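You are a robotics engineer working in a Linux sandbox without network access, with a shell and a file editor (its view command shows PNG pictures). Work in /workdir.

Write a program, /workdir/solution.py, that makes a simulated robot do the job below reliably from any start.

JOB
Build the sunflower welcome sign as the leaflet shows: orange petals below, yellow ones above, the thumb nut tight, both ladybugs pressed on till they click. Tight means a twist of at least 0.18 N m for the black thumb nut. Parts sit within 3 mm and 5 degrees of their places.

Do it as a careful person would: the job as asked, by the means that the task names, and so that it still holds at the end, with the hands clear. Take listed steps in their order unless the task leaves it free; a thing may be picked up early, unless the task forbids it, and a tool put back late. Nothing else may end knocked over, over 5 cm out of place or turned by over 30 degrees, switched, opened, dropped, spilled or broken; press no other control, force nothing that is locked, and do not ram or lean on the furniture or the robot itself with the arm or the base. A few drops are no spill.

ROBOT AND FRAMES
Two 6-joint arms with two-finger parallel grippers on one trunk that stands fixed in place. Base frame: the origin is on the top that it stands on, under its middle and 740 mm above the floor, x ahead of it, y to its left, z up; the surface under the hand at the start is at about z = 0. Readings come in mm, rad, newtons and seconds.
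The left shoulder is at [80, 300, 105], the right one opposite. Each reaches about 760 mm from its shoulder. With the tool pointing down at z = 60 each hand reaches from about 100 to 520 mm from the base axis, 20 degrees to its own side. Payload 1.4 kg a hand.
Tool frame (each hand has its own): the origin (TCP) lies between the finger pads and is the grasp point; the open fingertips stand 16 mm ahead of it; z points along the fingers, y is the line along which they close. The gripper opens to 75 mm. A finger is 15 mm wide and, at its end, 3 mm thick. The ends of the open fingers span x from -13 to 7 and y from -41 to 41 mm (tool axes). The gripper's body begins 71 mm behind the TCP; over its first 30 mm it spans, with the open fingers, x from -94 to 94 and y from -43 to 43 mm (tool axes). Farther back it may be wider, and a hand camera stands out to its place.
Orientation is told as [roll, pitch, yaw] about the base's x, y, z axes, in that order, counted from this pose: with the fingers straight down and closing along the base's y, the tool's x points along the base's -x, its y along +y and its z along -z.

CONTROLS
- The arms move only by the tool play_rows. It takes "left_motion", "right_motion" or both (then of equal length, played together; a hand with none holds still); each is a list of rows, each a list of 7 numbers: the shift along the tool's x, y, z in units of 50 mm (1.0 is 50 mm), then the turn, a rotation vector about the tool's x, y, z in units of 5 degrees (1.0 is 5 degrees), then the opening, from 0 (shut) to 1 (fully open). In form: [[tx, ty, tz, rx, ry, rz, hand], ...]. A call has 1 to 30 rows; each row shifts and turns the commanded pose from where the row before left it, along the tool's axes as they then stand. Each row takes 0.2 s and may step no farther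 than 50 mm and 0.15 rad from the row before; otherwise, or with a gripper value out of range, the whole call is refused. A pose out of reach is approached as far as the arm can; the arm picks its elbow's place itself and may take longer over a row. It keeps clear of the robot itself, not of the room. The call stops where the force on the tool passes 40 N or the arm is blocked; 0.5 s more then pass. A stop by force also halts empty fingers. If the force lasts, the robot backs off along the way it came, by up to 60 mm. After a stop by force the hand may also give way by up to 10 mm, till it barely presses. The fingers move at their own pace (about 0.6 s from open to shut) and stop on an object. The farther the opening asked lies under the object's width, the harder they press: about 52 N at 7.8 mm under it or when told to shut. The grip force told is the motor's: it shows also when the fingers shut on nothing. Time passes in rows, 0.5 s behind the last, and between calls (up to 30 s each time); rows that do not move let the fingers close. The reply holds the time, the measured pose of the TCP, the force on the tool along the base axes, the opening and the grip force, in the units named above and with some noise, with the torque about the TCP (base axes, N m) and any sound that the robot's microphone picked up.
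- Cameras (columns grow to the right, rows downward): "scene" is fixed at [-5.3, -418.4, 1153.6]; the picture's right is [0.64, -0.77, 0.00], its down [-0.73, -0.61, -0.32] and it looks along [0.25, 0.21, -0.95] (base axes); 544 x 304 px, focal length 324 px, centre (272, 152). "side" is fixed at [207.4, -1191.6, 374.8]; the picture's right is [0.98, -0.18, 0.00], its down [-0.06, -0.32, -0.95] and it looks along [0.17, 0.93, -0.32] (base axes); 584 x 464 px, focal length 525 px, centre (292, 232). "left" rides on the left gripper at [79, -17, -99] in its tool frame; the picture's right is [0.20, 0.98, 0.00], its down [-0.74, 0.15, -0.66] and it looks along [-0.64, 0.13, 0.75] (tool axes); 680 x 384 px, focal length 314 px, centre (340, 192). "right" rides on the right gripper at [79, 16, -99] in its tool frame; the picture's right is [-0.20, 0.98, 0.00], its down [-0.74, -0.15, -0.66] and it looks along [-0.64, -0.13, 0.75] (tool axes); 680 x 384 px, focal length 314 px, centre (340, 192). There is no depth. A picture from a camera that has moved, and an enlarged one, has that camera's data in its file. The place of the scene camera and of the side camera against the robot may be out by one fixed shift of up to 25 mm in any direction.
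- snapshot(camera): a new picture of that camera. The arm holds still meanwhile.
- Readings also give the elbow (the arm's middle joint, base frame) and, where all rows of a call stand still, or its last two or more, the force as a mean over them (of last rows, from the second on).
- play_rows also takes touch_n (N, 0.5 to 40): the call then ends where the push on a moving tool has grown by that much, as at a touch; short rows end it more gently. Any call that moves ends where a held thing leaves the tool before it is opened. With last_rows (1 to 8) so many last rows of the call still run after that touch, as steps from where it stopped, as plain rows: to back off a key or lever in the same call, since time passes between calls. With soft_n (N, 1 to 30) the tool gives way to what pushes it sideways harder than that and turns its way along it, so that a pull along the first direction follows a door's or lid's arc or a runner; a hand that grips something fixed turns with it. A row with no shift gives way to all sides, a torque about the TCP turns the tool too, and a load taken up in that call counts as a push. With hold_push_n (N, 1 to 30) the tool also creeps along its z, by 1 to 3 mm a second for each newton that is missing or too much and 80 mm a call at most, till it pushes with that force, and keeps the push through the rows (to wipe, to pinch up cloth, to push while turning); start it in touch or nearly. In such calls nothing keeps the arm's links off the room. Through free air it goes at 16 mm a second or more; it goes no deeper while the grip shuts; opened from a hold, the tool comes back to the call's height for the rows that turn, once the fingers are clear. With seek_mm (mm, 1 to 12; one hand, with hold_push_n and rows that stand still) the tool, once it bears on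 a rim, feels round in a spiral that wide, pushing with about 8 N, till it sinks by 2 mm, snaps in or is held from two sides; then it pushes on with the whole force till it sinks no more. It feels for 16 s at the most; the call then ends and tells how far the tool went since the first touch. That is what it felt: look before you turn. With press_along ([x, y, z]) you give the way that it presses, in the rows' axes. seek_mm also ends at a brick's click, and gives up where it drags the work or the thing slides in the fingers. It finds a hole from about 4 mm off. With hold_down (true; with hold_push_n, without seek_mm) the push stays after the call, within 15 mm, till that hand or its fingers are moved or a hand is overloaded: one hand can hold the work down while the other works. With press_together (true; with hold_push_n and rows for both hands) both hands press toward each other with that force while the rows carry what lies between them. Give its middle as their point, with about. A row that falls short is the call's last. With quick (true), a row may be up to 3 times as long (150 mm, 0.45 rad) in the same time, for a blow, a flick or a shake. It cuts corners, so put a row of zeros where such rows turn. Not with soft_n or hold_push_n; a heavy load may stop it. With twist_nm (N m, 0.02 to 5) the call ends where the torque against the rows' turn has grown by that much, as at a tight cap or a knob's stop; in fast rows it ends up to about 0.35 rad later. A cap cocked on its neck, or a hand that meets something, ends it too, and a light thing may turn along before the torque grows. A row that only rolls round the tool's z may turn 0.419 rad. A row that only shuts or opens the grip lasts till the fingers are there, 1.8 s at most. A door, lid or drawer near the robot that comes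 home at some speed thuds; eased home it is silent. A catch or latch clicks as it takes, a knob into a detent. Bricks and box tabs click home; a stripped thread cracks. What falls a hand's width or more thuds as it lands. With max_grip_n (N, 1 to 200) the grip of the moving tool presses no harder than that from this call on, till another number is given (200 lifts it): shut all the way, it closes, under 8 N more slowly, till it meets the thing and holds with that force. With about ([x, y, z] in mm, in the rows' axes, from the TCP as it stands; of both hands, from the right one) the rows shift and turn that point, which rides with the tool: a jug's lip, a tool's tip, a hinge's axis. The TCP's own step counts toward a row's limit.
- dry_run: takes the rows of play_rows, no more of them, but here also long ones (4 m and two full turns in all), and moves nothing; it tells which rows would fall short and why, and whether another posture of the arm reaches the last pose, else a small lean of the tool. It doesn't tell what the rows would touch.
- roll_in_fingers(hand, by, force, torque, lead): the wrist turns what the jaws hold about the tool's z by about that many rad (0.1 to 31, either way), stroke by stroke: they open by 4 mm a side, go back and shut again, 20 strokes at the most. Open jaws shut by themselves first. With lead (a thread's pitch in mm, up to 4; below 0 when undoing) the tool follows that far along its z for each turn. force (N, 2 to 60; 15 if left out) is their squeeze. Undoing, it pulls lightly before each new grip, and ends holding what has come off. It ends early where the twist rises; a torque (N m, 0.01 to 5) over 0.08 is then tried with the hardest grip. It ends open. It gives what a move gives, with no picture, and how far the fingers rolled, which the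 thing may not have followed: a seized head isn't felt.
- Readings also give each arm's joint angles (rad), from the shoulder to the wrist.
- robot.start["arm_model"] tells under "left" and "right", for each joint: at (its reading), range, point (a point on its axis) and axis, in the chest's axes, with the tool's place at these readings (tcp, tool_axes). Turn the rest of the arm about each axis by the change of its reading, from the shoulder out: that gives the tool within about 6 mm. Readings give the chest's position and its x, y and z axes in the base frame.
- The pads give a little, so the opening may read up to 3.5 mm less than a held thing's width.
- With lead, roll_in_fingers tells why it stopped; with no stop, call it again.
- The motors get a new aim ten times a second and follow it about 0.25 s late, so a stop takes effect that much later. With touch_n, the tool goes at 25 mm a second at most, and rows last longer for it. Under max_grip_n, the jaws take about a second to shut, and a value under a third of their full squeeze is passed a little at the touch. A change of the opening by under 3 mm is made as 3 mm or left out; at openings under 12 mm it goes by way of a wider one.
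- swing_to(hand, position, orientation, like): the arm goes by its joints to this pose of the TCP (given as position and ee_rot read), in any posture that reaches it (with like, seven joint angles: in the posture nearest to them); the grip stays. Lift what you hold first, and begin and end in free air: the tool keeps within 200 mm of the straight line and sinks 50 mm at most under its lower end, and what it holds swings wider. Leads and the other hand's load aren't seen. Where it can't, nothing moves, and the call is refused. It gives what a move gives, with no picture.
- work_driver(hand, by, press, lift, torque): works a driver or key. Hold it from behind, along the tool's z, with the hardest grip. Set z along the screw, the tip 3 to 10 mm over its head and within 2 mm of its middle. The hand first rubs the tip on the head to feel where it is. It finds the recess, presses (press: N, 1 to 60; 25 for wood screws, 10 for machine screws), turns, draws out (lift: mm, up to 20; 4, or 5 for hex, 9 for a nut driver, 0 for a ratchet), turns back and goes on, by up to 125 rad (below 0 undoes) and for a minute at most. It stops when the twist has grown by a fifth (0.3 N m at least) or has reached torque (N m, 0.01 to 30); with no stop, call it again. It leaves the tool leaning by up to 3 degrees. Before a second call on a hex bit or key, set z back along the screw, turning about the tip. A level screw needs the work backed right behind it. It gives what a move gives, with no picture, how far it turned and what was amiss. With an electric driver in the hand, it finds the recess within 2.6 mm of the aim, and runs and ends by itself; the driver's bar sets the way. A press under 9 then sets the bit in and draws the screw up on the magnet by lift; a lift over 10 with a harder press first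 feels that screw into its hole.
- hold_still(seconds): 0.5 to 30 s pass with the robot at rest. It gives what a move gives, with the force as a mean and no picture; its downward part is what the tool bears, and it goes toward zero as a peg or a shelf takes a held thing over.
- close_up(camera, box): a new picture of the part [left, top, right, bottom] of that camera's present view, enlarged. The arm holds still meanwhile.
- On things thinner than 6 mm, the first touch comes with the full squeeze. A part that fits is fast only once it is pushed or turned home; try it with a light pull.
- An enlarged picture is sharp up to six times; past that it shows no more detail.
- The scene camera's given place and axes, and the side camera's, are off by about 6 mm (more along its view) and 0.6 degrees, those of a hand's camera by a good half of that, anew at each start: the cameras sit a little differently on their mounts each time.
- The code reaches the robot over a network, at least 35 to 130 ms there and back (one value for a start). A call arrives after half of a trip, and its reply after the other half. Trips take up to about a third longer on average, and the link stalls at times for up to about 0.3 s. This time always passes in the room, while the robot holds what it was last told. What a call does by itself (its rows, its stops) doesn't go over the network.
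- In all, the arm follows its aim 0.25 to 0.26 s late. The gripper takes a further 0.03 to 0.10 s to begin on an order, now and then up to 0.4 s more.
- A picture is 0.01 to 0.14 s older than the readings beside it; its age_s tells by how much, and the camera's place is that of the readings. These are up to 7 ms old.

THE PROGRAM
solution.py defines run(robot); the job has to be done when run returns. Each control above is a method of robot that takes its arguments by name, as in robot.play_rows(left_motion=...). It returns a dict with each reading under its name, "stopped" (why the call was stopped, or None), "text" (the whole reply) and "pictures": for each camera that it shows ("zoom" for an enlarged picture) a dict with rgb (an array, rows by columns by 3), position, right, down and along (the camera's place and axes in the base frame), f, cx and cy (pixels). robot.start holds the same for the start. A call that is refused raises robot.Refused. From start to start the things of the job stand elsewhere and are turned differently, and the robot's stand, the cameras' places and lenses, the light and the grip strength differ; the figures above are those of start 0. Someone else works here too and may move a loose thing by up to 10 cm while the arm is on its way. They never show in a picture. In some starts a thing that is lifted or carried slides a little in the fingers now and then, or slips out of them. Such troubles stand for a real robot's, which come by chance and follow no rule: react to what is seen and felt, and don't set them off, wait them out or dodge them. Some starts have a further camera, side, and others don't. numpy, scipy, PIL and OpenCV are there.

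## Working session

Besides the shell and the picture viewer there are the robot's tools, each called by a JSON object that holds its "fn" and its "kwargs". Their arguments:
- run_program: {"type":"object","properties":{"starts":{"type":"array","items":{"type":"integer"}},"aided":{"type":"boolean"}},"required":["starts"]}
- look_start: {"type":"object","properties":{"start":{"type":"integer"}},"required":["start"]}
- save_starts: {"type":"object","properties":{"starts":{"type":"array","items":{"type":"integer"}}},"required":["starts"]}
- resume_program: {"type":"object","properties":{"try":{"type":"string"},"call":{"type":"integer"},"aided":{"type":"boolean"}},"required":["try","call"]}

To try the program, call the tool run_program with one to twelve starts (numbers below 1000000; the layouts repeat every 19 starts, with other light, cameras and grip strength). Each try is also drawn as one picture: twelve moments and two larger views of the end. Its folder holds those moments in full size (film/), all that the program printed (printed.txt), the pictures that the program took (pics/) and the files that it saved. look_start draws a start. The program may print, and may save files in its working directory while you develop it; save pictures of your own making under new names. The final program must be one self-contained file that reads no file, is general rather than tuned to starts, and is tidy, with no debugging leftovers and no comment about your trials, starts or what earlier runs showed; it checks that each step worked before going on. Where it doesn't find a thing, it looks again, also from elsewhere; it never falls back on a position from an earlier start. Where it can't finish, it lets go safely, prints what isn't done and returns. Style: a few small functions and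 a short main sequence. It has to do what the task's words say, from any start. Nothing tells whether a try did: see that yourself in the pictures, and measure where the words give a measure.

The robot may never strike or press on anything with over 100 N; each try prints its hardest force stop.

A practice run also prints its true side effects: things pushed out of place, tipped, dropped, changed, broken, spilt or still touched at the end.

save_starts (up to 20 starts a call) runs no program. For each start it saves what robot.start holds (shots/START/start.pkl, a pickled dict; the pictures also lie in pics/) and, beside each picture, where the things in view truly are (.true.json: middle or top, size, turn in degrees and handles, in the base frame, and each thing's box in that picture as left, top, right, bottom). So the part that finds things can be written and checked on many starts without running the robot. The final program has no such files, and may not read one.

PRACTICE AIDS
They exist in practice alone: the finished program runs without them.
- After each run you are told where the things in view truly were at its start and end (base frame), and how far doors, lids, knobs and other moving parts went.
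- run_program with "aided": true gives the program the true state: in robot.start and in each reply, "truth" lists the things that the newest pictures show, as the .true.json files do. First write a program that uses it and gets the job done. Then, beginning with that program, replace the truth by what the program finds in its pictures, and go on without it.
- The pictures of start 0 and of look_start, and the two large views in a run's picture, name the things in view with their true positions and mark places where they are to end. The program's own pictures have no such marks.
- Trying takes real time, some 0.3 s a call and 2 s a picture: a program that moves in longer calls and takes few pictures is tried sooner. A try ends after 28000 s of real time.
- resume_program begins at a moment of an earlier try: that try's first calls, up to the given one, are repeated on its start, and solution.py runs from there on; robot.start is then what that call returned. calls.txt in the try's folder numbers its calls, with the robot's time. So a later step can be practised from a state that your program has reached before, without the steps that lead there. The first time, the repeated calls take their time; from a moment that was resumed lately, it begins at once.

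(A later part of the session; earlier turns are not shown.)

```bash
cd /workdir && ls && wc -l src/* && cat src/a_shapes.py
```

```text
an1.py
an2.py
base0.py
base1.py
base2.py
bundle.py
dev.py
fake.py
fitboard.py
fitfinger.py
fitparts.py
fitparts2.py
kin.py
mont.py
pics
runs
shots
solution.py
src
start0
t1.py
t2.py
t3.py
t4.py
t5.py
tmp
  227 src/a_shapes.py
  234 src/b_vision.py
  189 src/c_arm.py
  170 src/d_bench.py
   16 src/dbg.py
   19 src/e_test.py
  855 total
"""Builds the sunflower welcome sign.

Lengths are in mm, angles in rad; a pose is a 4x4 matrix, in the base frame unless said otherwise.
The things are found by colour and then measured by laying their outlines on the edges in a hand
camera's picture. A held part and its place are measured in the same picture, so the errors of the
arm's readings drop out.
"""
from collections import namedtuple
from functools import cached_property

import cv2
import numpy as np
from numpy import pi
from numpy.linalg import inv, norm
from scipy.ndimage import gaussian_filter1d
from scipy.optimize import least_squares
from scipy.spatial import ConvexHull
from scipy.spatial.transform import Rotation


class Setback(Exception):
    """A step went wrong and has to be tried afresh."""


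# ---------------------------------------------------------------- poses (single or stacked)

def pose(x=0, y=0, z=0, rx=0, ry=0, rz=0):
    """The pose with this origin and this rotation vector."""
    v = np.stack(np.broadcast_arrays(x, y, z, rx, ry, rz), -1).astype(float)
    T = np.zeros(v.shape[:-1] + (4, 4))
    turns = Rotation.from_rotvec(v[..., 3:].reshape(-1, 3))
    T[..., :3, :3] = turns.as_matrix().reshape(T[..., :3, :3].shape)
    T[..., :3, 3], T[..., 3, 3] = v[..., :3], 1
    return T


def frame(origin, axes):
    """The pose with this origin and these x, y and z axes."""
    return pose(*origin, *Rotation.from_matrix(np.transpose(axes)).as_rotvec())


def twist(T):
    """The origin and the rotation vector of a pose."""
    turns = Rotation.from_matrix(T[..., :3, :3].reshape(-1, 3, 3)).as_rotvec()
    return np.concatenate([T[..., :3, 3], turns.reshape(T[..., :3, 3].shape)], -1)


def carry(T, points):
    """Points given in the frame T, in the frame that T is given in."""
    return points @ T[..., :3, :3].swapaxes(-1, -2) + T[..., None, :3, 3]


def apart(A, B):
    """The distance and the angle between two poses."""
    step = twist(inv(A) @ B)
    return norm(step[..., :3], axis=-1), norm(step[..., 3:], axis=-1)


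def grid(*axes):
    """All combinations of the values, one flat array for each list of values."""
    return [values.ravel() for values in np.meshgrid(*axes, indexing='ij')]


# ---------------------------------------------------------------- shapes

class Solid:
    """A convex piece of a thing. Its edges are kept as samples of four vectors each:
    the point, the step to the next sample and the normals of the two faces."""

    def __init__(self, colour, corners):
        self.colour, self.corners = colour, np.array(corners, float)
        hull = ConvexHull(self.corners)
        self.planes = np.unique(hull.equations.round(4), axis=0)
        self.centre = self.corners.mean(0)
        self.radius = norm(self.corners - self.centre, axis=1).max()
        face, side = grid(np.arange(hull.nsimplex), range(3))
        faces = hull.equations[[face, hull.neighbors[face, side]], :3]
        a, b = (self.corners[hull.simplices[face, (side + k) % 3]] for k in (1, 2))
        length = norm(b - a, axis=1)
        crease = (face < hull.neighbors[face, side]) & (norm(faces[0] - faces[1], axis=1) > 1e-3)
        count = np.ceil(length / 2).astype(int) * crease * bool(colour)
        edge = np.repeat(np.arange(len(face)), count)
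        along = (np.arange(len(edge)) - (count.cumsum() - count)[edge] + 0.5) / count[edge]
        step = (b - a)[edge] / count[edge, None]
        self.edges = np.stack([a[edge] + (b - a)[edge] * along[:, None], step, *faces[:, edge]], 1)


def box(colour, x, y, z, at=pose()):
    return Solid(colour, carry(at, np.column_stack(grid(x, y, z))))


def lathe(colour, profile, sides=12, at=pose()):
    """A turned piece; the profile lists (radius, height)."""
    angles = np.arange(sides) * 2 * pi / sides
    corners = [(r * np.cos(a), r * np.sin(a), z) for r, z in profile for a in angles]
    return Solid(colour, carry(at, np.array(corners)))


def blade(colour, length, half_widths):
    """A petal or a leaf, its tip towards +x."""
    stations = np.array([0, .06, .12, .2, .3, .4, .5, .6, .7, .8, .9, 1]) - 0.5
    return Solid(colour, [(s * (length - 2 * bevel), sign * (w - bevel), z)
                          for bevel, z in ((0.9, 0), (0, 0.9), (0, 10.7), (0.3, 11))
                          for s, w in zip(stations, half_widths) for sign in (1, -1)])


def peg(at):
    return lathe('wood', [(3, 0), (3, 8.2), (2.3, 9.5)], at=at)


def fingers(width):
    """Both fingers in the tool's frame; a section is (z, far x, inner y, outer y)."""
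    sections = [(15.6, -4, -0.2, 2.8), (-10.7, -28.2, 0.7, 7.4), (-35, -50.6, 2.4, 17.6)]
    return [Solid('black', [(x, sign * (width / 2 + y), z) for z, far, inner, outer in pair
                            for x, y in ((7, inner), (7, outer), (far, inner), (far, inner + 2))])
            for sign in (1, -1) for pair in (sections[:2], sections[1:])]


def gripper_body(width):
    """What lies behind the fingers, in the tool's frame."""
    roots = [box(None, (-98, 8), (sign * width / 2, sign * (width / 2 + 33)), (-70, -33))
             for sign in (1, -1)]
    return roots + [box(None, (-94, 12), (-45, 45), (-85, -56))]


SIXTHS = pose(rz=np.arange(6) * pi / 3)
FLOWER = pose(x=-56)
POST = FLOWER @ pose(rz=pi / 6)
TALL_PEGS = [pose(109.86, sign * 69.73, rz=sign * pi / 10) for sign in (1, -1)]

# turns: the headings in which a kind looks different. grip: its width between the fingers, and
# x and z of the fingertips on it. entry: how far it goes down over its pegs.
Kind = namedtuple('Kind', 'name colour solids turns grip entry', defaults=(None, None, None))
ALL_ROUND = np.arange(72) * pi / 36

BOARD = Kind('board', 'blue', [
    Solid('blue', [(sx * (166 + r * np.cos(a)), sy * (103.5 + r * np.sin(a)), z)
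                   for r, z in ((12.8, 0), (14, 1.2), (14, 14.8), (12.8, 16))
                   for a in np.linspace(0, pi / 2, 7) for sx in (1, -1) for sy in (1, -1)]),
    lathe('wood', [(9.3, 16), (9.3, 64.5), (8.5, 66)], 6, POST),
    lathe(None, [(3, 66), (3, 78)], at=POST),
    *[peg(FLOWER @ sixth @ pose(r, 0, 16)) for sixth in SIXTHS for r in (34, 51)],
    *[piece for at in TALL_PEGS for piece in (
        peg(at @ pose(-28, 0, 16)), lathe('wood', [(4.55, 16), (4.55, 27)], at=at),
        lathe('wood', [(3.1, 27), (3.1, 34), (2.1, 35.6)], at=at))]], ALL_ROUND[:36])
ORANGE = Kind('orange petal', 'orange', [blade('orange', 91.5, [
    7.33, 11.27, 14.44, 17.97, 21.08, 22.48, 22.19, 20.33, 16.97, 12.43, 7.08, 1.27])],
    ALL_ROUND, (45, -5, 2), 9.5)
YELLOW = Kind('yellow petal', 'yellow', [blade('yellow', 82.3, [
    7.5, 11.33, 14.51, 18.14, 21.32, 22.89, 22.57, 20.64, 17.21, 12.64, 7.2, 1.34])],
    ALL_ROUND, (45.5, -4.5, 2), 9.5)
LEAF = Kind('leaf', 'green', [blade('green', 87.8, [
    7.26, 11.37, 14.74, 18.53, 21.78, 23.3, 23.08, 21.08, 17.6, 12.83, 7.26, 1.17])],
    ALL_ROUND, (46.5, -5, 2), 19.6)
STAR = Kind('star plate', 'wood', [
    lathe('wood', [(30.6, 0), (30.6, 6)], 32), lathe(None, [(17.6, 6), (17.6, 17)], 24),
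    *[box('wood', (20, 69.8), (-6.8, 6.8), (0, 6), sixth) for sixth in SIXTHS],
    *[peg(sixth @ pose(r, 0, 6)) for sixth in SIXTHS for r in (34, 51)]],
    ALL_ROUND[:12], (35, 0, 8), 39)
DISC = Kind('seed disc', 'brown', [
    lathe('brown', [(55.5, 0), (56, 0.5), (56, 9.1), (54.1, 11)], 48),
    lathe(None, [(24, 11), (24, 22)], 24)], [0], (48, 0, 13), 22)
NUT = Kind('thumb nut', 'black', [
    lathe('black', [(14.6, 0), (16, 1.4), (16, 12.6), (14.6, 14)], 24)], [0], (32, 0, 3), 12)
BUG = Kind('ladybug', 'red', [lathe('red', [(11.3, 0)] + [
    (11.3 * np.cos(a), 7.6 + 8.3 * np.sin(a)) for a in np.linspace(0, 1.45, 6)], 24)],
    [0], (22.6, 0, 1.5), 8.6)
PARTS = (DISC, STAR, ORANGE, YELLOW, LEAF, BUG, NUT)
# The leaflet's frame lies under the middle of its lower edge, x pointing to its back.
SHEET = pose(ry=0.58)
LEAFLET = Kind('leaflet', None, [
    Solid(None, [(x, y, z) for x, z in ((0, 0), (170, 260), (200, 0)) for y in (-215, 215)]),
    box(None, (190, 300), (-900, 900), (0, 600))], None)
TRUNK = Kind('trunk', None, [
    lathe(None, [(50, 0), (45, 130)]), lathe(None, [(25, 100), (25, 500)], at=pose(ry=-0.3)),
    *[piece for y in (300, -300) for piece in (
        box(None, (22, 98), (y - 102, y + 102), (0, 6)), lathe(None, [(50, 0), (50, 110)], at=pose(60, y)))]],
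    None)


class Thing:
    def __init__(self, kind, T):
        self.kind, self.T = kind, T
        self.support = 0    # the share of its outline that was found in the last picture
        self.edges = 0      # the length of that outline in pixels


def nearby(things, distance):
    """Each solid of the things with the pose of its thing, and with the rays or points close to it.
    distance(centre) tells how far each ray or point lies from that centre."""
    for thing in things:
        for solid in thing.kind.solids:
            close = np.flatnonzero(distance(carry(thing.T, solid.centre[None])[0]) < solid.radius)
            if len(close):
                yield solid.planes @ inv(thing.T), close


def hidden(points, eye, things):
    """Whether each point is hidden from the eye by one of the things."""
    rays = (eye - points) / norm(eye - points, axis=1)[:, None]
    result = np.zeros(len(points), bool)

    def distance(centre):
        return np.sqrt(np.abs((eye - centre) @ (eye - centre) - (rays @ (eye - centre)) ** 2))

    for planes, close in nearby(things, distance):
        height = points[close] @ planes[:, :3].T + planes[:, 3] + 0.25
        climb = (eye - points[close]) @ planes[:, :3].T + 1e-9
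        enter = np.where(climb < 0, -height / climb, 0).max(1)
        result[close] |= enter < np.where(climb > 0, -height / climb, 1).min(1)
    return result


def clearance(points, things, enough=60):
    """How far each point lies from the table and the things, as far as that is under enough."""
    flat = points.reshape(-1, 3)
    result, square = np.minimum(flat[:, 2], enough), (flat ** 2).sum(1)

    def distance(centre):
        return np.sqrt(np.abs(square - flat @ (2 * centre) + centre @ centre)) - enough

    for planes, close in nearby(things, distance):
        gap = (flat[close] @ planes[:, :3].T + planes[:, 3]).max(1)
        result[close] = np.minimum(result[close], gap)
    return result.reshape(points.shape[:-1])
```

```bash
cd /workdir && cat src/b_vision.py
```

```text
# ---------------------------------------------------------------- pictures

CELL = 2                                     # mm in one cell of the table's map
CORNER = np.array([-80, -980])               # x and y of its first cell
CELLS = np.dstack([*(CORNER[:, None, None] + CELL * np.indices((450, 800))), np.zeros((450, 800))])


def table_colour(rgb):
    """The colour cast of a picture, taken from its pale pixels."""
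    pixels = rgb[::4, ::4].reshape(-1, 3).astype(float)
    low, high = pixels.min(1), pixels.max(1)
    pale = pixels[(low > high / 2) & (high > 75) & (high < 245)]
    return np.median(pale / pale[:, 1:2], 0)


def colour_masks(rgb, cast):
    smooth = cv2.GaussianBlur(rgb, (0, 0), 0.6) / (255 * cast).astype(np.float32)
    h, s, v = cv2.split(cv2.cvtColor(smooth, cv2.COLOR_RGB2HSV))
    h = (h + 30) % 360 - 30
    masks = {'blue': (h > 195) & (h < 245) & (s > 0.42) & (v > 0.07),
             'green': (h > 75) & (h < 140) & (s > 0.42) & (v > 0.07),
             'red': (h < 12) & (s > 0.6) & (v > 0.18),
             'orange': (h > 12) & (h < 35) & (s > 0.8) & (v > 0.25),
             'yellow': (h > 35) & (h < 65) & (s > 0.8) & (v > 0.22),
             'wood': (h > 27) & (h < 55) & (s > 0.55 - 0.4 * v) & (s < 0.88) & (v > 0.27),
             'brown': (h > 0) & (h < 32) & (s > 0.42) & (v > 0.05) & (v < 0.42),
             'black': (v < 0.07) | (v < 0.2) & (s < 0.42)}
    return {name: mask.astype(np.uint8) for name, mask in masks.items()}


def nominal_camera(picture):
    return frame(picture['position'], [picture['right'], picture['down'], picture['along']])


class View:
    """A picture, with the pose of its camera."""

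    def __init__(self, picture, camera, cast):
        self.rgb, self.T = picture['rgb'].astype(np.float32), camera
        self.f, self.middle = picture['f'], np.array([picture['cx'], picture['cy']]) - 0.5
        self.size = np.array(self.rgb.shape[1::-1])
        self.masks = colour_masks(self.rgb, cast)

    def project(self, points):
        local = carry(inv(self.T), points)
        return self.f * local[..., :2] / np.maximum(local[..., 2:], 1) + self.middle

    @cached_property
    def cell_pixels(self):
        return self.project(CELLS)

    def shows(self, pixels):
        return ((pixels > 3) & (pixels < self.size - 4)).all(-1)

    def sample(self, image, pixels):
        pixels = np.clip(pixels, -1, self.size).astype(np.float32)
        return cv2.remap(image, pixels, None, cv2.INTER_LINEAR, borderMode=cv2.BORDER_REPLICATE)

    def open_cells(self, blockers, within):
        """The cells of the table's map that the picture shows."""
        eye = self.T[:3, 3]
        cells = CELLS[::2, ::2].reshape(-1, 3)
        shown = self.shows(self.project(cells)) & (norm(cells - eye, axis=1) < within)
        shown[shown] = ~hidden(cells[shown], eye, blockers)
        shown = cv2.erode(shown.reshape(225, 400).astype(np.uint8), np.ones((3, 3)))
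        return shown.repeat(2, 0).repeat(2, 1) > 0

    def shadow(self, kind, T):
        """For each solid, the outline of the cells that it hides."""
        eye = self.T[:3, 3]
        for solid in kind.solids:
            if solid.colour == kind.colour:
                rays = carry(T, solid.corners) - eye
                cells = (eye[:2] - rays[:, :2] * eye[2] / rays[:, 2:] - CORNER) / CELL
                yield cv2.convexHull(np.int32(cells[:, ::-1] * 16))[:, 0]


def paint(outlines):
    """Outlines (in sixteenths of a cell) as a small mask, and the cell of its corner."""
    outlines = list(outlines)
    corner = np.vstack(outlines).min(0) // 16
    mask = np.zeros((np.vstack(outlines).max(0) // 16 - corner + 2)[::-1], np.float32)
    for outline in outlines:
        cv2.fillConvexPoly(mask, outline - 16 * corner, 1, shift=4)
    return mask, corner[::-1]


def window(image, corner, size):
    """A piece of the table's map, with zeros beyond its border."""
    shift = np.float32([[1, 0, -corner[1]], [0, 1, -corner[0]]])
    return cv2.warpAffine(image, shift, tuple(int(n) for n in size[::-1]), flags=cv2.INTER_NEAREST)


def best_match(view, kind, votes, cell, height):
    """The pose near this cell at which the kind covers the most votes, and their share."""
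    eye = view.T[:3, 3]
    top = max(solid.centre[2] for solid in kind.solids if solid.colour == kind.colour) + height
    place = eye[:2] + (CORNER + CELL * cell - eye[:2]) * (1 - top / eye[2])
    reach, best = int(kind.solids[0].radius * 0.7 / CELL) + 2, (0, None)
    for turn in kind.turns:
        mask, corner = paint(view.shadow(kind, pose(*place, height, rz=turn)))
        area = window(votes, corner - reach, np.array(mask.shape) + 2 * reach)
        _, share, _, at = cv2.minMaxLoc(cv2.matchTemplate(area, mask, cv2.TM_CCORR) / mask.sum())
        if share > best[0]:
            shift = (np.array(at[::-1]) - reach) * CELL * (1 - top / eye[2])
            best = share, pose(*(place + shift), height, rz=turn)
    return best


def find(view, kind, shown, least=0.4, height=0):
    """The things of a kind that lie flat in the shown cells, roughly; their cells are struck off."""
    own = view.sample(view.masks[kind.colour], view.cell_pixels)
    own = cv2.morphologyEx(own, cv2.MORPH_CLOSE, np.ones((4, 4))) * shown
    count, _, stats, middles = cv2.connectedComponentsWithStats(own)
    found, smallest = [], least * kind.solids[0].radius ** 2 / CELL ** 2
    for blob in 1 + np.argsort(-stats[1:, cv2.CC_STAT_AREA])[:16]:
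        for _ in range(3 if stats[blob, cv2.CC_STAT_AREA] > smallest else 0):
            votes = np.float32(2.0 * own - 1) * shown
            share, T = best_match(view, kind, votes, middles[blob, ::-1], height)
            if share < least:
                break
            found.append(Thing(kind, T))
            found[-1].support = share
            for outline in view.shadow(kind, T):
                cv2.fillConvexPoly(shown.view(np.uint8), outline, 0, shift=4)
    return found


def find_leaflet(view):
    """The pose at which the leaflet's lower rim is brightest against its surroundings, or None."""
    along, up = np.linspace(-205, 205, 15), np.linspace(15, 130, 7)
    light = np.log(view.rgb.min(2) + 20)
    x, y, turn = grid(np.arange(420, 800, 5), np.arange(-550, 250, 7), np.arange(-0.3, 0.31, 0.03))
    poses = pose(x, y, rz=turn)

    def rim(inset):
        points = [(0, y, inset) for y in along] + [(0, s * (215 - inset), z) for s in (1, -1) for z in up]
        pixels = view.project(carry(poses @ SHEET, np.array(points)))
        pixels = np.clip(pixels.round().astype(int), 0, view.size - 1)
        return light[pixels[..., 1], pixels[..., 0]]

    contrast = np.clip(rim(7) - rim(-7), -0.3, 0.3).mean(1)
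    return poses[contrast.argmax()] if contrast.max() > 0.15 else None


class Slack:
    """A freedom to move about a centre that some things share, and how far it is likely used."""

    def __init__(self, centre, spread, things):
        self.centre, self.spread, self.things = centre, np.array(spread, float), things
        self.used = np.zeros(6)

    def move(self, step):
        self.used += step
        motion = self.centre @ pose(*step) @ inv(self.centre)
        for thing in self.things:
            thing.T = motion @ thing.T


def outline(view, thing, scene):
    """The thing's outline as far as it is in sight: for each sample the point in the thing's
    frame, the pixel, the outward normal there, the length in pixels and the colour."""
    solids = thing.kind.solids
    edges = np.concatenate([solid.edges for solid in solids])
    colours = np.concatenate([np.full(len(solid.edges), solid.colour) for solid in solids])
    sight = (inv(thing.T) @ view.T)[:3, 3] - edges[:, 0]
    keep = (edges[:, 2:] @ sight[..., None]).prod((1, 2)) < 0
    keep[keep] = view.shows(view.project(carry(thing.T, edges[keep, 0])))
    keep[keep] = ~hidden(carry(thing.T, edges[keep, 0]), view.T[:3, 3], scene)
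    point, step, left, right = edges[keep].swapaxes(0, 1)
    pixel, ahead, out = view.project(carry(thing.T, np.array(
        [point, point + step / 10, point + (left + right) / 10])))
    normal = (ahead - pixel)[:, ::-1] * [10, -10]
    length = norm(normal, axis=1) + 1e-9
    normal *= (np.sign((normal * (out - pixel)).sum(1)) / length)[:, None]
    return point, pixel, normal, length, colours[keep]


def edge_offsets(view, pixel, normal, colours, reach):
    """How far out along each normal the colour ends, in pixels; nan where it does not."""
    steps = np.arange(-reach - 3, reach + 3.1, 0.5)
    lines = pixel[:, None] + normal[:, None] * steps[:, None]
    slope = norm(gaussian_filter1d(view.sample(view.rgb, lines), 1.5, axis=1, order=1), axis=2)
    own = np.zeros(slope.shape)
    for colour in set(colours):
        own[colours == colour] = view.sample(view.masks[colour], lines[colours == colour])
    peak = (slope >= np.roll(slope, 1, 1)) & (slope >= np.roll(slope, -1, 1))
    score = slope * peak * np.roll(own, 4, 1) * (1 - np.roll(own, -4, 1))
    score *= (np.abs(steps) <= reach) / (1 + (steps / reach) ** 2)
    rows, best = np.arange(len(pixel)), np.clip(score.argmax(1), 1, len(steps) - 2)
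    a, b, c = (slope[rows, best + k] for k in (-1, 0, 1))
    offset = steps[best] + 0.25 * (a - c) / (a - 2 * b + c - 1e-9)
    return np.where(score[rows, best] > 1.5, offset, np.nan)


def fit(view, things, blockers, slacks, reaches):
    """Uses the slacks to lay the things' outlines on the picture's edges, which are sought within
    each of the reaches (pixels) in turn."""
    for reach in reaches:
        matches = []
        for thing in things:
            point, pixel, normal, length, colours = outline(view, thing, things + blockers)
            thing.edges, thing.support = length.sum(), 0
            if len(point):
                offset = edge_offsets(view, pixel, normal, colours, reach)
                thing.support = length[np.abs(offset) < 1.2].sum() / thing.edges
                ok = ~np.isnan(offset)
                target = (pixel * normal).sum(1) + offset
                matches.append((thing, point[ok], normal[ok], target[ok], length[ok]))
        for tolerance in (reach / 2, reach / 3, reach / 4):
            adjust(view, matches, slacks, tolerance)


def adjust(view, matches, slacks, tolerance):
    """One robust least-squares step of the slacks."""
    stiffness = np.concatenate([slack.spread for slack in slacks]) ** -2
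    A, b = np.diag(stiffness), stiffness * np.concatenate([slack.used for slack in slacks])
    for thing, point, normal, target, length in matches:
        points = carry(thing.T, point)
        miss, *moved = (view.project(points + 0.01 * np.eye(4, 3, -1)[:, None]) * normal).sum(2) - target
        slope = (np.array(moved) - miss).T / 0.01
        J = np.zeros((len(miss), len(slacks), 6))
        for k, slack in enumerate(slacks):
            sense = (thing in slack.things) - (view in slack.things)
            if sense:
                lever, local = carry(inv(slack.centre), points), slope @ slack.centre[:3, :3]
                J[:, k] = sense * np.hstack([local, np.cross(lever, local)])
        J = J.reshape(len(miss), len(b))
        weight = np.minimum(length, 4) / 2 / (1 + (miss / tolerance) ** 2) ** 2
        A, b = A + J.T @ (J * weight[:, None]), b + J.T @ (miss * weight)
    for slack, step in zip(slacks, -np.linalg.solve(A, b).reshape(-1, 6)):
        slack.move(step)
```

```bash
cd /workdir && cat src/c_arm.py
```

```text
# ---------------------------------------------------------------- the arms

DOWN = pose(ry=pi)                                          # the tool, fingers down
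ROW = np.array([50] * 3 + [pi / 36] * 3)                    # the units of a row
FRICTION = np.array([10, 22, -20, 17, 17, -16]) / 1000      # how far each joint may stick
FADE = np.linspace(1.4, 0.6, 8)                             # a shake that dies away


class Arm:
    """One arm. Postures are joint readings; calibration turns them into true poses."""

    def __init__(self, robot, side):
        self.robot, self.side = robot, side
        model = {key: np.array(value) for key, value in robot.start['arm_model'][side].items()}
        chest = frame(robot.start['chest position'], robot.start['chest axes'])
        self.moving = np.ptp(model['range'], axis=1) > 0.1
        self.rest, self.limits = model['at'][self.moving], model['range'][self.moving].T
        self.pivots = carry(chest, model['point'][self.moving])
        axes = model['axis'][self.moving] @ chest[:3, :3].T
        self.axes = axes / norm(axes, axis=1)[:, None]
        self.screws = np.zeros((6, 4, 4))
        self.screws[:, :3, :3] = np.cross(np.eye(3), self.axes[:, None])
        self.screws[:, :3, 3] = np.cross(self.pivots, self.axes)
        self.home = chest @ frame(model['tcp'], model['tool_axes'])
        self.offset, self.sag = np.zeros(6), np.zeros(6)    # true - read, read - commanded
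        self.error = pose()                                 # what the last picture showed amiss
        self.opening, self.held, self.grip = 75, None, None  # grip: the held part in the tool's frame
        self.read(robot.start)
        picture = robot.start['pictures'][side]
        self.eye = inv(self.flange(self.q)) @ nominal_camera(picture)   # the camera on the flange
        self.hand = inv(self.eye)                                       # the tool before the camera
        self.cast = table_colour(picture['rgb'])
        self.lookouts = self.high_postures()
        self.sight = View(picture, inv(self.hand), self.cast)           # the camera in the tool's frame
        self.command = self.q
        self.anchor()

    def links(self, q):
        turns = (q - self.rest)[..., None, None]
        joints = np.eye(4) + np.sin(turns) * self.screws + (1 - np.cos(turns)) * (self.screws @ self.screws)
        for k in range(1, 6):
            joints[..., k, :, :] = joints[..., k - 1, :, :] @ joints[..., k, :, :]
        return joints

    def flange(self, q):
        """The tool's pose as the robot reads it."""
        return self.links(q)[..., 5, :, :] @ self.home

    def camera(self, q):
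        return self.error @ self.flange(q + self.offset) @ self.eye

    def tool(self, q):
        return self.camera(q) @ self.hand

    def joints_for(self, T, seed, margin):
        """The joint angles that bring the flange nearest to T, and whether they get it there."""
        q, (low, high) = seed + np.zeros(T.shape[:-2] + (6,)), self.limits + [[margin], [-margin]]
        for _ in range(25):
            links = self.links(q)
            now, turned = links[..., 5, :, :] @ self.home, links[..., :3, :3]
            axes = (turned @ self.axes[..., None])[..., 0]
            levers = now[..., None, :3, 3] - (turned @ self.pivots[..., None])[..., 0] - links[..., :3, 3]
            J = np.concatenate([np.cross(axes, levers), 200 * axes], -1)
            swing = np.cross(now[..., :3, :3], T[..., :3, :3], axis=-2).sum(-1)
            miss = np.concatenate([(T - now)[..., :3, 3], 100 * swing], -1)
            if np.abs(miss).max() < 0.01:
                break
            step = np.linalg.solve(J @ J.swapaxes(-1, -2) + 50 * np.eye(6), J @ miss[..., None])[..., 0]
            q = np.clip(q + step / np.maximum(1, 2 * np.abs(step).max(-1, keepdims=True)), low, high)
        return q, (norm(miss, axis=-1) < 0.5) & (np.abs((T - now)[..., :3, :3]).max((-1, -2)) < 0.1)

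    def solve(self, T, seed=None, margin=0.07):
        """The posture that puts the tool at T, and whether there is one."""
        if seed is None:
            x, y = np.moveaxis(T[..., :2, 3] - self.pivots[0, :2], -1, 0)
            seed = self.rest + np.arctan2(y, x)[..., None] * np.eye(6)[0] * self.axes[0, 2]
        q, ok = self.joints_for(inv(self.error) @ T @ inv(self.eye @ self.hand), seed + self.offset, -0.1)
        q = q - self.offset
        return q, ok & ((q > self.limits[0] + margin) & (q < self.limits[1] - margin)).all(-1)

    def high_postures(self):
        """Many postures from which the camera overlooks some of the table."""
        low, high = (-2.2, 210, 70, -0.5, -0.25, -1.8), (2.2, 520, 170, 0.3, 0.25, 1.8)
        bearing, radius, z, pitch, lean, roll = np.random.default_rng(0).uniform(low, high, (3000, 6)).T
        base = pose(*self.pivots[0, :2], rz=bearing)
        q, ok = self.solve(base @ pose(radius, 0, z, lean, pitch) @ pose(rz=roll) @ DOWN, margin=0.12)
        return q[ok & (self.camera(q)[:, 2, 3] > 170)]

    def sees(self, q, points):
        """Whether the camera would have each point in near and open sight from each posture."""
        local = carry(inv(self.tool(q)), points)
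        pixels = self.sight.project(local)
        clear = (pixels[..., 1] < 150) | (np.abs(pixels[..., 0] - 340) > 265)
        between = (np.abs(local[..., 1] - self.eye[1, 3]) < 0.16 * (local[..., 2] + 99)) & (pixels[..., 1] < 300)
        return self.sight.shows(pixels) & (clear | between) & (norm(local, axis=-1) < 400)

    def read(self, reply):
        turn = Rotation.from_euler('xyz', reply[self.side + '_ee_rot']).as_rotvec()
        seed = np.array(reply[self.side + '_joint angles'])[self.moving]
        self.q = self.joints_for(pose(*reply[self.side + '_position'], *turn) @ DOWN, seed, -0.1)[0]
        self.width, self.reply = reply[self.side + '_width'], reply
        if self.held:
            self.held.T = self.tool(self.q) @ self.grip

    def anchor(self):
        """Commands the posture that the arm is in, so that later rows start from a known pose."""
        self.command = np.clip(self.q, self.limits[0] + 0.02, self.limits[1] - 0.02)
        T = self.flange(self.command)
        turn = Rotation.from_matrix((T @ DOWN)[:3, :3]).as_euler('xyz')
        try:
            self.read(self.robot.swing_to(hand=self.side, position=T[:3, 3].tolist(), orientation=turn.tolist(),
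                                          like=self.reply[self.side + '_joint angles']))
        except self.robot.Refused:
            pass

    def rows(self, path):
        poses = self.flange(np.vstack([self.command, path]))
        steps = twist(inv(poses[:-1]) @ poses[1:]) / ROW
        return {self.side + '_motion': [[*row, self.opening / 75] for row in steps.tolist()]}

    def allowed(self, path):
        """Whether the robot would follow the path without meeting itself."""
        sparse = path[np.unique(np.linspace(0, len(path) - 1, 12).round().astype(int))]
        return 'short' not in self.robot.dry_run(**self.rows(sparse))['text']

    def play(self, path):
        for first in range(0, len(path), 30):
            self.read(self.robot.play_rows(**self.rows(path[first:first + 30])))
            self.command = path[first:first + 30][-1]
            if self.reply['stopped'] or 'out of reach' in self.reply['text']:
                reason = self.reply['stopped'] or 'the arm fell short'
                self.anchor()
                raise Setback(reason)

    def line(self, start, end):
        """Postures from start to end, a row apart."""
        probes = self.flange(np.linspace(start, end, 11))
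        shift, turn = apart(probes[:-1], probes[1:])
        return np.linspace(start, end, int(10 * max(shift.max() / 35, turn.max() / 0.12)) + 2)[1:]

    def straight(self, T, steps):
        """Postures along the straight way of the tool to T."""
        start = self.tool(self.command + self.sag)
        way = start @ pose(*np.linspace(0, twist(inv(start) @ T), steps + 1)[1:].T)
        path, ok = self.solve(way, self.q, margin=0.03)
        if not ok.all():
            raise Setback('the way is out of reach')
        return path

    def shaken(self, path, strength):
        """The commands for a path, with a shake that keeps the joints from sticking."""
        shake = FRICTION * (strength * (-1) ** np.arange(len(path)))[:, None]
        return np.vstack([np.repeat(path + shake, 2, 0), path[-1:]]) - self.sag

    def settle(self, path):
        """Follows a path in free air and comes to rest right at its end."""
        strength = np.r_[np.full(len(path) - 1, 1.1), FADE]
        self.play(self.shaken(np.vstack([path[:-1], path[[-1] * len(FADE)]]), strength))
        self.sag = np.clip(self.q - self.command, -0.02, 0.02)

    def set_opening(self, opening):
        self.opening = min(opening, 75)
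        self.play(np.array([self.command] * 3))

    def view(self):
        self.error = pose()
        self.read(self.robot.snapshot(camera=self.side))
        return View(self.reply['pictures'][self.side], self.camera(self.q), self.cast)

    def gripper(self):
        return Thing(Kind('gripper', 'black', fingers(self.width) + gripper_body(self.width)), self.tool(self.q))

    def spheres(self, q, opening, load=True):
        """Centres and radii of spheres that cover the hand, its camera, the wrist and the load."""
        z, across, face, side = grid([15.6, 12, 8, 3, -3, -11, -22, -35], np.linspace(0, 1, 5), (0, 1), (1, -1))
        far, thick = (np.interp(z, [-35, -10.7, 15.6], row) for row in ([-51, -28, -4], [18, 7.4, 2.8]))
        tips = np.c_[7 + (far - 7) * across, side * (opening / 2 + face * thick * (1 - 0.7 * across)), z, 0 * z]
        x, y = grid([-88, -60, -30, 0], np.array([-1, -0.5, 0, 0.5, 1]) * (opening / 2 + 22))
        body = np.c_[x, y, np.where(np.abs(y) > opening / 2, -52, -68), np.full(len(x), 18)]
        balls = np.vstack([tips, body, (88, self.eye[1, 3], -112, 27), (40, 8, -116, 18), (-44, 0, -120, 40)])
        if self.held and load:
            corners = np.vstack([solid.corners for solid in self.held.kind.solids])
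            corners = carry(self.grip, corners[corners[:, 2] < 0.1])
            corners = np.vstack([corners, (corners + corners.mean(0)) / 2])
            balls = np.vstack([balls, np.c_[corners, np.zeros(len(corners))]])
        wrist = carry(self.links(q + self.offset)[..., 4, :, :] @ self.home, np.array([[-112, 0, -163]]))
        return np.concatenate([carry(self.tool(q), balls[:, :3]), wrist], -2), np.r_[balls[:, 3], 52]
```

```bash
cd /workdir && cat src/d_bench.py src/dbg.py src/e_test.py
```

```text
# ---------------------------------------------------------------- what is on the table

FLAT = (12, 12, 0.1, 0.002, 0.002, 0.25)            # spreads: a loose part on the table,
SEATED = (0.3, 0.3, 0.15, 0.003, 0.003, 0.015)      # a part on its pegs,
RESTING = (2, 2, 0.05, 0.0003, 0.0003, 0.01)        # the board since the last picture,
CALIBRATED = (1.5, 1.5, 1.5, 0.005, 0.005, 0.005)   # a hand against its readings
SPOTS = CELLS[5::10, 5::10].reshape(-1, 3)


def round_if_so(kind, spread):
    """The spread without the turn that a round part does not show."""
    return (*spread[:5], spread[5] if len(kind.turns) > 1 else 1e-5)


class Bench:
    """The two arms and what is known of the things around them."""

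    def __init__(self, robot):
        self.robot = robot
        self.arms = [Arm(robot, 'right'), Arm(robot, 'left')]
        self.fixed = [Thing(TRUNK, pose())]
        self.board, self.placed, self.loose = None, [], []
        self.unseen = np.ones(len(SPOTS))           # how much each spot is worth a look

    def sign(self):
        return [self.board] + self.placed if self.board else []

    def room(self, arm, q, opening, without=(), load=True):
        """How far the hand stays from everything in these postures."""
        things = [t for t in self.fixed + self.sign() + self.loose if t not in without]
        centres, radii = arm.spheres(q, opening, load)
        return (clearance(centres, things) - radii).min(-1)

    def route(self, arm, goal):
        """A free path to the posture, no higher than it has to be; None if there is none."""
        ends = np.array([arm.command, goal])
        least = min(self.room(arm, ends, arm.width).min(), 12)
        for rise in (0, 0.06, 0.12, 0.2, 0.3, 0.45):
            up, over = ends - rise * np.eye(6)[1]
            legs = [arm.line(arm.command, up), arm.line(up, over), arm.line(over, goal)]
            way = np.linspace(up, over, 3 * len(legs[1]))
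            if (self.room(arm, way, arm.width).min() >= (12 if rise else least)
                    and self.room(arm, np.vstack(legs), arm.width).min() > least - 3):
                return np.vstack([np.vstack([leg, leg[-1:]]) for leg in legs] if rise else legs[1])

    def go(self, arm, goal, then=None):
        """Moves the arm to a posture, unless that or the one to follow cannot be reached."""
        for other in self.arms:
            if other is not arm:
                self.park(other)
        path = self.route(arm, goal - arm.sag)
        if path is None or not arm.allowed(path if then is None else np.vstack([path, then])):
            return False
        arm.play(np.vstack([path, path[-1:]]))
        return True

    def park(self, arm):
        """Swings the arm out to its own side."""
        bearing = np.sign(arm.pivots[0, 1]) * 1.1
        goal = arm.solve(pose(*arm.pivots[0, :2], rz=bearing) @ pose(270, 0, 135) @ DOWN)[0]
        if np.abs(arm.command - goal).max() > 0.1:
            path = self.route(arm, goal)
            if path is None:
                raise Setback(f'the {arm.side} arm has no free way')
            arm.play(path)

    def overlook(self, arm, points, worth=1):
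        """Moves the camera to where it sees the most of the points."""
        arm.set_opening(75)
        gain = (arm.sees(arm.lookouts, points) * worth).sum(1)
        gain = gain * (1 - 0.05 * np.abs(arm.lookouts - arm.q).max(1))
        for q in arm.lookouts[np.argsort(-gain)[:40]]:
            if self.room(arm, q, 75) > 20 and self.go(arm, q):
                return
        raise Setback('no place to look from')

    def look(self, arm, reaches=(10, 5, 3, 2), checking=None):
        """Takes a picture and corrects the poses of the hand and of all things that it shows."""
        view = arm.view()
        nominal, gripper = view.T, arm.gripper()
        held = [arm.held] if arm.held else []
        blockers = [gripper] + self.fixed
        shown = view.open_cells(blockers + self.sign() + held, 560)
        found = [thing for kind in PARTS for thing in find(view, kind, shown.copy())]
        slacks = [Slack(gripper.T, CALIBRATED, [view, gripper] + held), Slack(self.board.T, RESTING, self.sign())]
        for things, spread in ((found, FLAT), (self.placed, SEATED), (held, (3, 1, 1.5, 0.02, 0.05, 0.05))):
            slacks += [Slack(t.T, round_if_so(t.kind, (3, 3, 4, 0.1, 0.1, 0.1) if t is checking else spread), [t])
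                       for t in things]
        fit(view, self.sign() + held + found, blockers, slacks, reaches)
        arm.error = view.T @ inv(nominal)
        if held:
            arm.grip = inv(gripper.T) @ arm.held.T
        self.remember([t for t in found if t.support > 0.6], shown)
        return view

    def remember(self, found, shown):
        """Replaces the loose things in the shown cells by those found there."""
        def outdated(thing):
            corners = carry(thing.T, thing.kind.solids[0].corners)
            cells = np.clip((corners[:, :2] - CORNER) // CELL, 0, np.array(shown.shape) - 1).astype(int)
            return shown[tuple(cells.T)].mean() > 0.8 or any(apart(thing.T, t.T)[0] < 22 for t in found)

        self.loose = [thing for thing in self.loose if not outdated(thing)] + found
        self.unseen[cv2.erode(shown.view(np.uint8), np.ones((15, 15)))[5::10, 5::10].ravel() > 0] = 0

    def survey(self):
        """Finds the board and the leaflet, roughly, in the scene camera's picture."""
        for _ in range(3):
            picture = self.robot.snapshot(camera='scene')['pictures']['scene']
            view = View(picture, nominal_camera(picture), table_colour(picture['rgb']))
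            boards, leaflet = find(view, BOARD, view.open_cells([], 3000)), find_leaflet(view)
            if boards and leaflet is not None:
                self.board, self.fixed = boards[0], [Thing(TRUNK, pose()), Thing(LEAFLET, leaflet)]
                return
        raise Setback('the board or the leaflet is not in sight')

    def sight_board(self, arm, either_way):
        """Measures the board and the fingers in a camera that is not calibrated yet;
        gives both poses in the camera's frame, or None."""
        view, gripper, tries = arm.view(), arm.gripper(), []
        fit(view, [gripper], [], [Slack(gripper.T, (3, 3, 3, 0.003, 0.003, 0.003), [gripper])], (14, 8, 4, 2))
        for turn in (0, pi)[:1 + either_way]:
            board = Thing(BOARD, self.board.T @ pose(rz=turn))
            slack = Slack(board.T, (20, 20, 10, 0.05, 0.05, 0.08), [board])
            fit(view, [board], [gripper] + self.fixed, [slack], (40, 25, 12, 6, 3, 2))
            tries.append(board)
        board = max(tries, key=lambda t: t.support)
        if board.support > 0.7:
            return arm, arm.q, inv(view.T) @ board.T, inv(view.T) @ gripper.T, gripper.support

    def calibrate(self):
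        """Finds the joints' offsets and the cameras' seats from views of the board."""
        sightings, rough = [], self.board.T
        marks = np.vstack([BOARD.solids[0].corners[::8]] + [solid.centre for solid in BOARD.solids[1:]])
        nominal = [arm.eye for arm in self.arms]
        for arm in self.arms:
            seen = arm.sees(arm.lookouts, carry(self.board.T, marks)).mean(1)
            safe = self.room(arm, arm.lookouts, 75) > 30
            choices = arm.lookouts[safe][np.argsort(-seen[safe])[:70]]
            novelty, count = 9 - 0.01 * np.arange(len(choices)), 0
            while count < 6 and novelty.max() > 0:
                q = choices[novelty.argmax()]
                novelty = np.minimum(novelty, norm((choices - q) * [0.3, 1, 1, 1, 2, 0.4], axis=1))
                sighting = self.go(arm, q) and self.sight_board(arm, either_way=not sightings)
                if sighting:
                    sightings.append(sighting)
                    misses, count = self.explain(sightings, nominal), count + 1
            if count < 4 or np.median(misses) > 2:
                raise Setback(f'the {arm.side} camera does not get the board measured')
            hands = [twist(inv(arm.hand) @ s[3]) for s in sightings if s[0] is arm and s[4] > 0.4]
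            arm.hand = arm.hand @ pose(*np.median(hands, 0))
        x, y, _ = self.board.T[:3, 3] - rough[:3, 3]
        self.fixed[1].T = pose(x, y) @ self.fixed[1].T

    def explain(self, sightings, nominal):
        """Sets the calibration and the board's pose that fit the sightings best; gives their misses."""
        arm, q, board = sightings[0][:3]
        x, y, _, _, _, turn = twist(arm.camera(q) @ board)
        spread = np.tile([0.025] * 6 + [3] * 3 + [0.005] * 3, 2)

        def misses(values):
            self.board.T = pose(x + values[24], y + values[25], rz=turn + values[26])
            for arm, eye, own in zip(self.arms, nominal, (values[:24] * spread).reshape(2, 12)):
                arm.offset, arm.eye, arm.error = own[:6], eye @ pose(*own[6:]), pose()
            seen = np.array([arm.camera(q) @ board for arm, q, board, _, _ in sightings])
            return np.r_[values[:24], (twist(inv(self.board.T) @ seen) / ([0.6] * 3 + [0.002] * 3)).ravel()]

        return np.abs(misses(least_squares(misses, np.zeros(27), loss='soft_l1', x_scale='jac').x)[24:])


# ---- development only
import time, pickle
np.set_printoptions(precision=2, suppress=True, linewidth=200)
_n = [0]
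def draw(view, things, scene, name):
    im = view.rgb[..., ::-1].astype(np.uint8).copy()
    for t in things:
        o = outline(view, t, scene)
        for p in o[1]: cv2.circle(im, tuple(int(x) for x in p + .5), 0, (255, 255, 0) if t.support > .6 else (255, 0, 255), -1)
    cv2.imwrite(name, im[::-1, ::-1])
def tw(T): return (twist(T) * [1, 1, 1, 57.3, 57.3, 57.3]).round(1)
_fit = fit
def fit(view, things, blockers, slacks, reaches):
    t0 = time.process_time(); _fit(view, things, blockers, slacks, reaches); _n[0] += 1
    draw(view, things, things + blockers, f'f{_n[0]:03d}.jpg')
    print(f'   fit{_n[0]} {time.process_time()-t0:.1f}s', (slacks[0].used * [1, 1, 1, 57.3, 57.3, 57.3]).round(1), ' '.join(f'{t.kind.name[:2]}{t.support:.2f}/{t.edges:.0f}' for t in things if t.edges))
def run(robot):
    bench = Bench(robot)
    for arm in bench.arms: bench.park(arm)
    bench.survey(); print(tw(bench.board.T), tw(bench.fixed[1].T))
    nom = [a.eye for a in bench.arms]
    _e = Bench.explain
    def ex(s, *a):
        m = _e(s, *a); print('  explain', np.median(m).round(2), m.max().round(1), tw(s.board.T)); return m
    Bench.explain = ex
    bench.calibrate()
    for a, n in zip(bench.arms, nom): print(a.side, a.offset * 1000, tw(inv(n) @ a.eye), tw(a.eye @ a.hand), len(a.lookouts))
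    for arm in bench.arms[::-1]:
        for k in range(7):
            if (arm.sees(arm.lookouts, SPOTS) * bench.unseen).sum(1).max() < 25: break
            bench.overlook(arm, SPOTS, bench.unseen); bench.look(arm)
    print([sum(t.kind is k for t in bench.loose) for k in PARTS])
    for t in bench.loose: print(t.kind.name, tw(t.T), round(t.support, 2))
    pickle.dump(dict(board=bench.board.T, leaflet=bench.fixed[1].T, loose=[(t.kind.name, t.T) for t in bench.loose], arms=[(a.offset, a.eye, a.hand) for a in bench.arms]), open('map.pkl', 'wb'))
    cv2.imwrite('unseen.png', cv2.resize(np.uint8(255 * bench.unseen.reshape(45, 80)), None, fx=6, fy=6, interpolation=0)[::-1, ::-1])
```

```bash
cd /workdir && cat dev.py mont.py fake.py && ls shots/0 shots/0/* | head -30 && ls runs | tail -20
```

```text
import cv2, json, numpy as np, pickle, glob
from mont import mont
np.set_printoptions(precision=2,suppress=True,linewidth=200)
def load(f):
    f=f.replace('.png',''); p=json.load(open(f+'.json')); p={k:(np.array(v) if isinstance(v,list) else v) for k,v in p.items()}
    p['rgb']=cv2.imread(f+'.png')[...,::-1].copy(); return p
def proj(pic,P):
    d=np.array(P,float)-pic['position']; z=d@pic['along']
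    return np.stack([pic['cx']+pic['f']*(d@pic['right'])/z, pic['cy']+pic['f']*(d@pic['down'])/z],-1)
def ortho(pic,c,z,half,res,yaw=0):
    n=int(2*half/res); g=(np.arange(n)-n/2)*res; X,Y=np.meshgrid(g,-g); cs,sn=np.cos(yaw),np.sin(yaw)
    P=np.dstack([c[0]+cs*X-sn*Y,c[1]+sn*X+cs*Y,X*0+z]); u=(proj(pic,P)-0.5).astype(np.float32)
    im=cv2.remap(pic['rgb'][...,::-1].copy(),u[...,0],u[...,1],cv2.INTER_CUBIC)
    return im
def grid(im,res,step=10):
    im=im.copy(); n=im.shape[0]
    for k in range(-50,51):
        x=int(round(n/2+k*step/res))
        if 0<=x<n:
            for a in ((slice(None),x),(x,slice(None))): im[a]=im[a]*0.7+(0.3*255 if k%5 else np.array([0,0,76]))
    return im
import cv2, numpy as np, pickle, sys
def mont(ims, cols, path, scale=1.0, labels=None):
    h=max(i.shape[0] for i in ims); w=max(i.shape[1] for i in ims)
    rows=(len(ims)+cols-1)//cols
    M=np.zeros((rows*h,cols*w,3),np.uint8)
    for k,i in enumerate(ims):
        i=i.copy()
        if i.ndim==2: i=np.dstack([i]*3)
        if labels: cv2.putText(i,str(labels[k]),(4,16),0,0.55,(255,0,255),2)
        M[(k//cols)*h:(k//cols)*h+i.shape[0],(k%cols)*w:(k%cols)*w+i.shape[1]]=i
    if scale!=1: M=cv2.resize(M,None,fx=scale,fy=scale,interpolation=cv2.INTER_AREA if scale<1 else cv2.INTER_CUBIC)
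    cv2.imwrite(path,M)
"""Offline stand-in for the robot, to catch plain errors: ideal kinematics, canned pictures."""
import pickle, numpy as np
class Robot:
    class Refused(Exception): pass
    def __init__(s,i):
        s.start=pickle.load(open(f'shots/{i}/start.pkl','rb')); s.i=i
    def swing_to(s,**k): return s.start
    def dry_run(s,**k): return {'text':'every row is in reach'}
    def play_rows(s,**k): return s.start
    def snapshot(s,camera):
        if camera=='scene': return {'pictures':{'scene':pickle.load(open(f'runs/015_start{s.i}/views.pkl','rb'))[0][-1][1]}}
        return s.start
shots/0/start.pkl

shots/0:
pics
start.pkl

shots/0/pics:
000_left.json
000_left.png
000_left.true.json
000_right.json
000_right.png
000_right.true.json
000_scene.json
000_scene.png
000_scene.true.json
000_side.json
000_side.png
000_side.true.json
008_start0
009_start0
009_start5
010_start5
011_start5
012_start0
013_start0
014_start0
015_start0
015_start1
015_start10
015_start11
015_start2
015_start3
015_start4
015_start5
015_start6
015_start7
015_start8
015_start9
```

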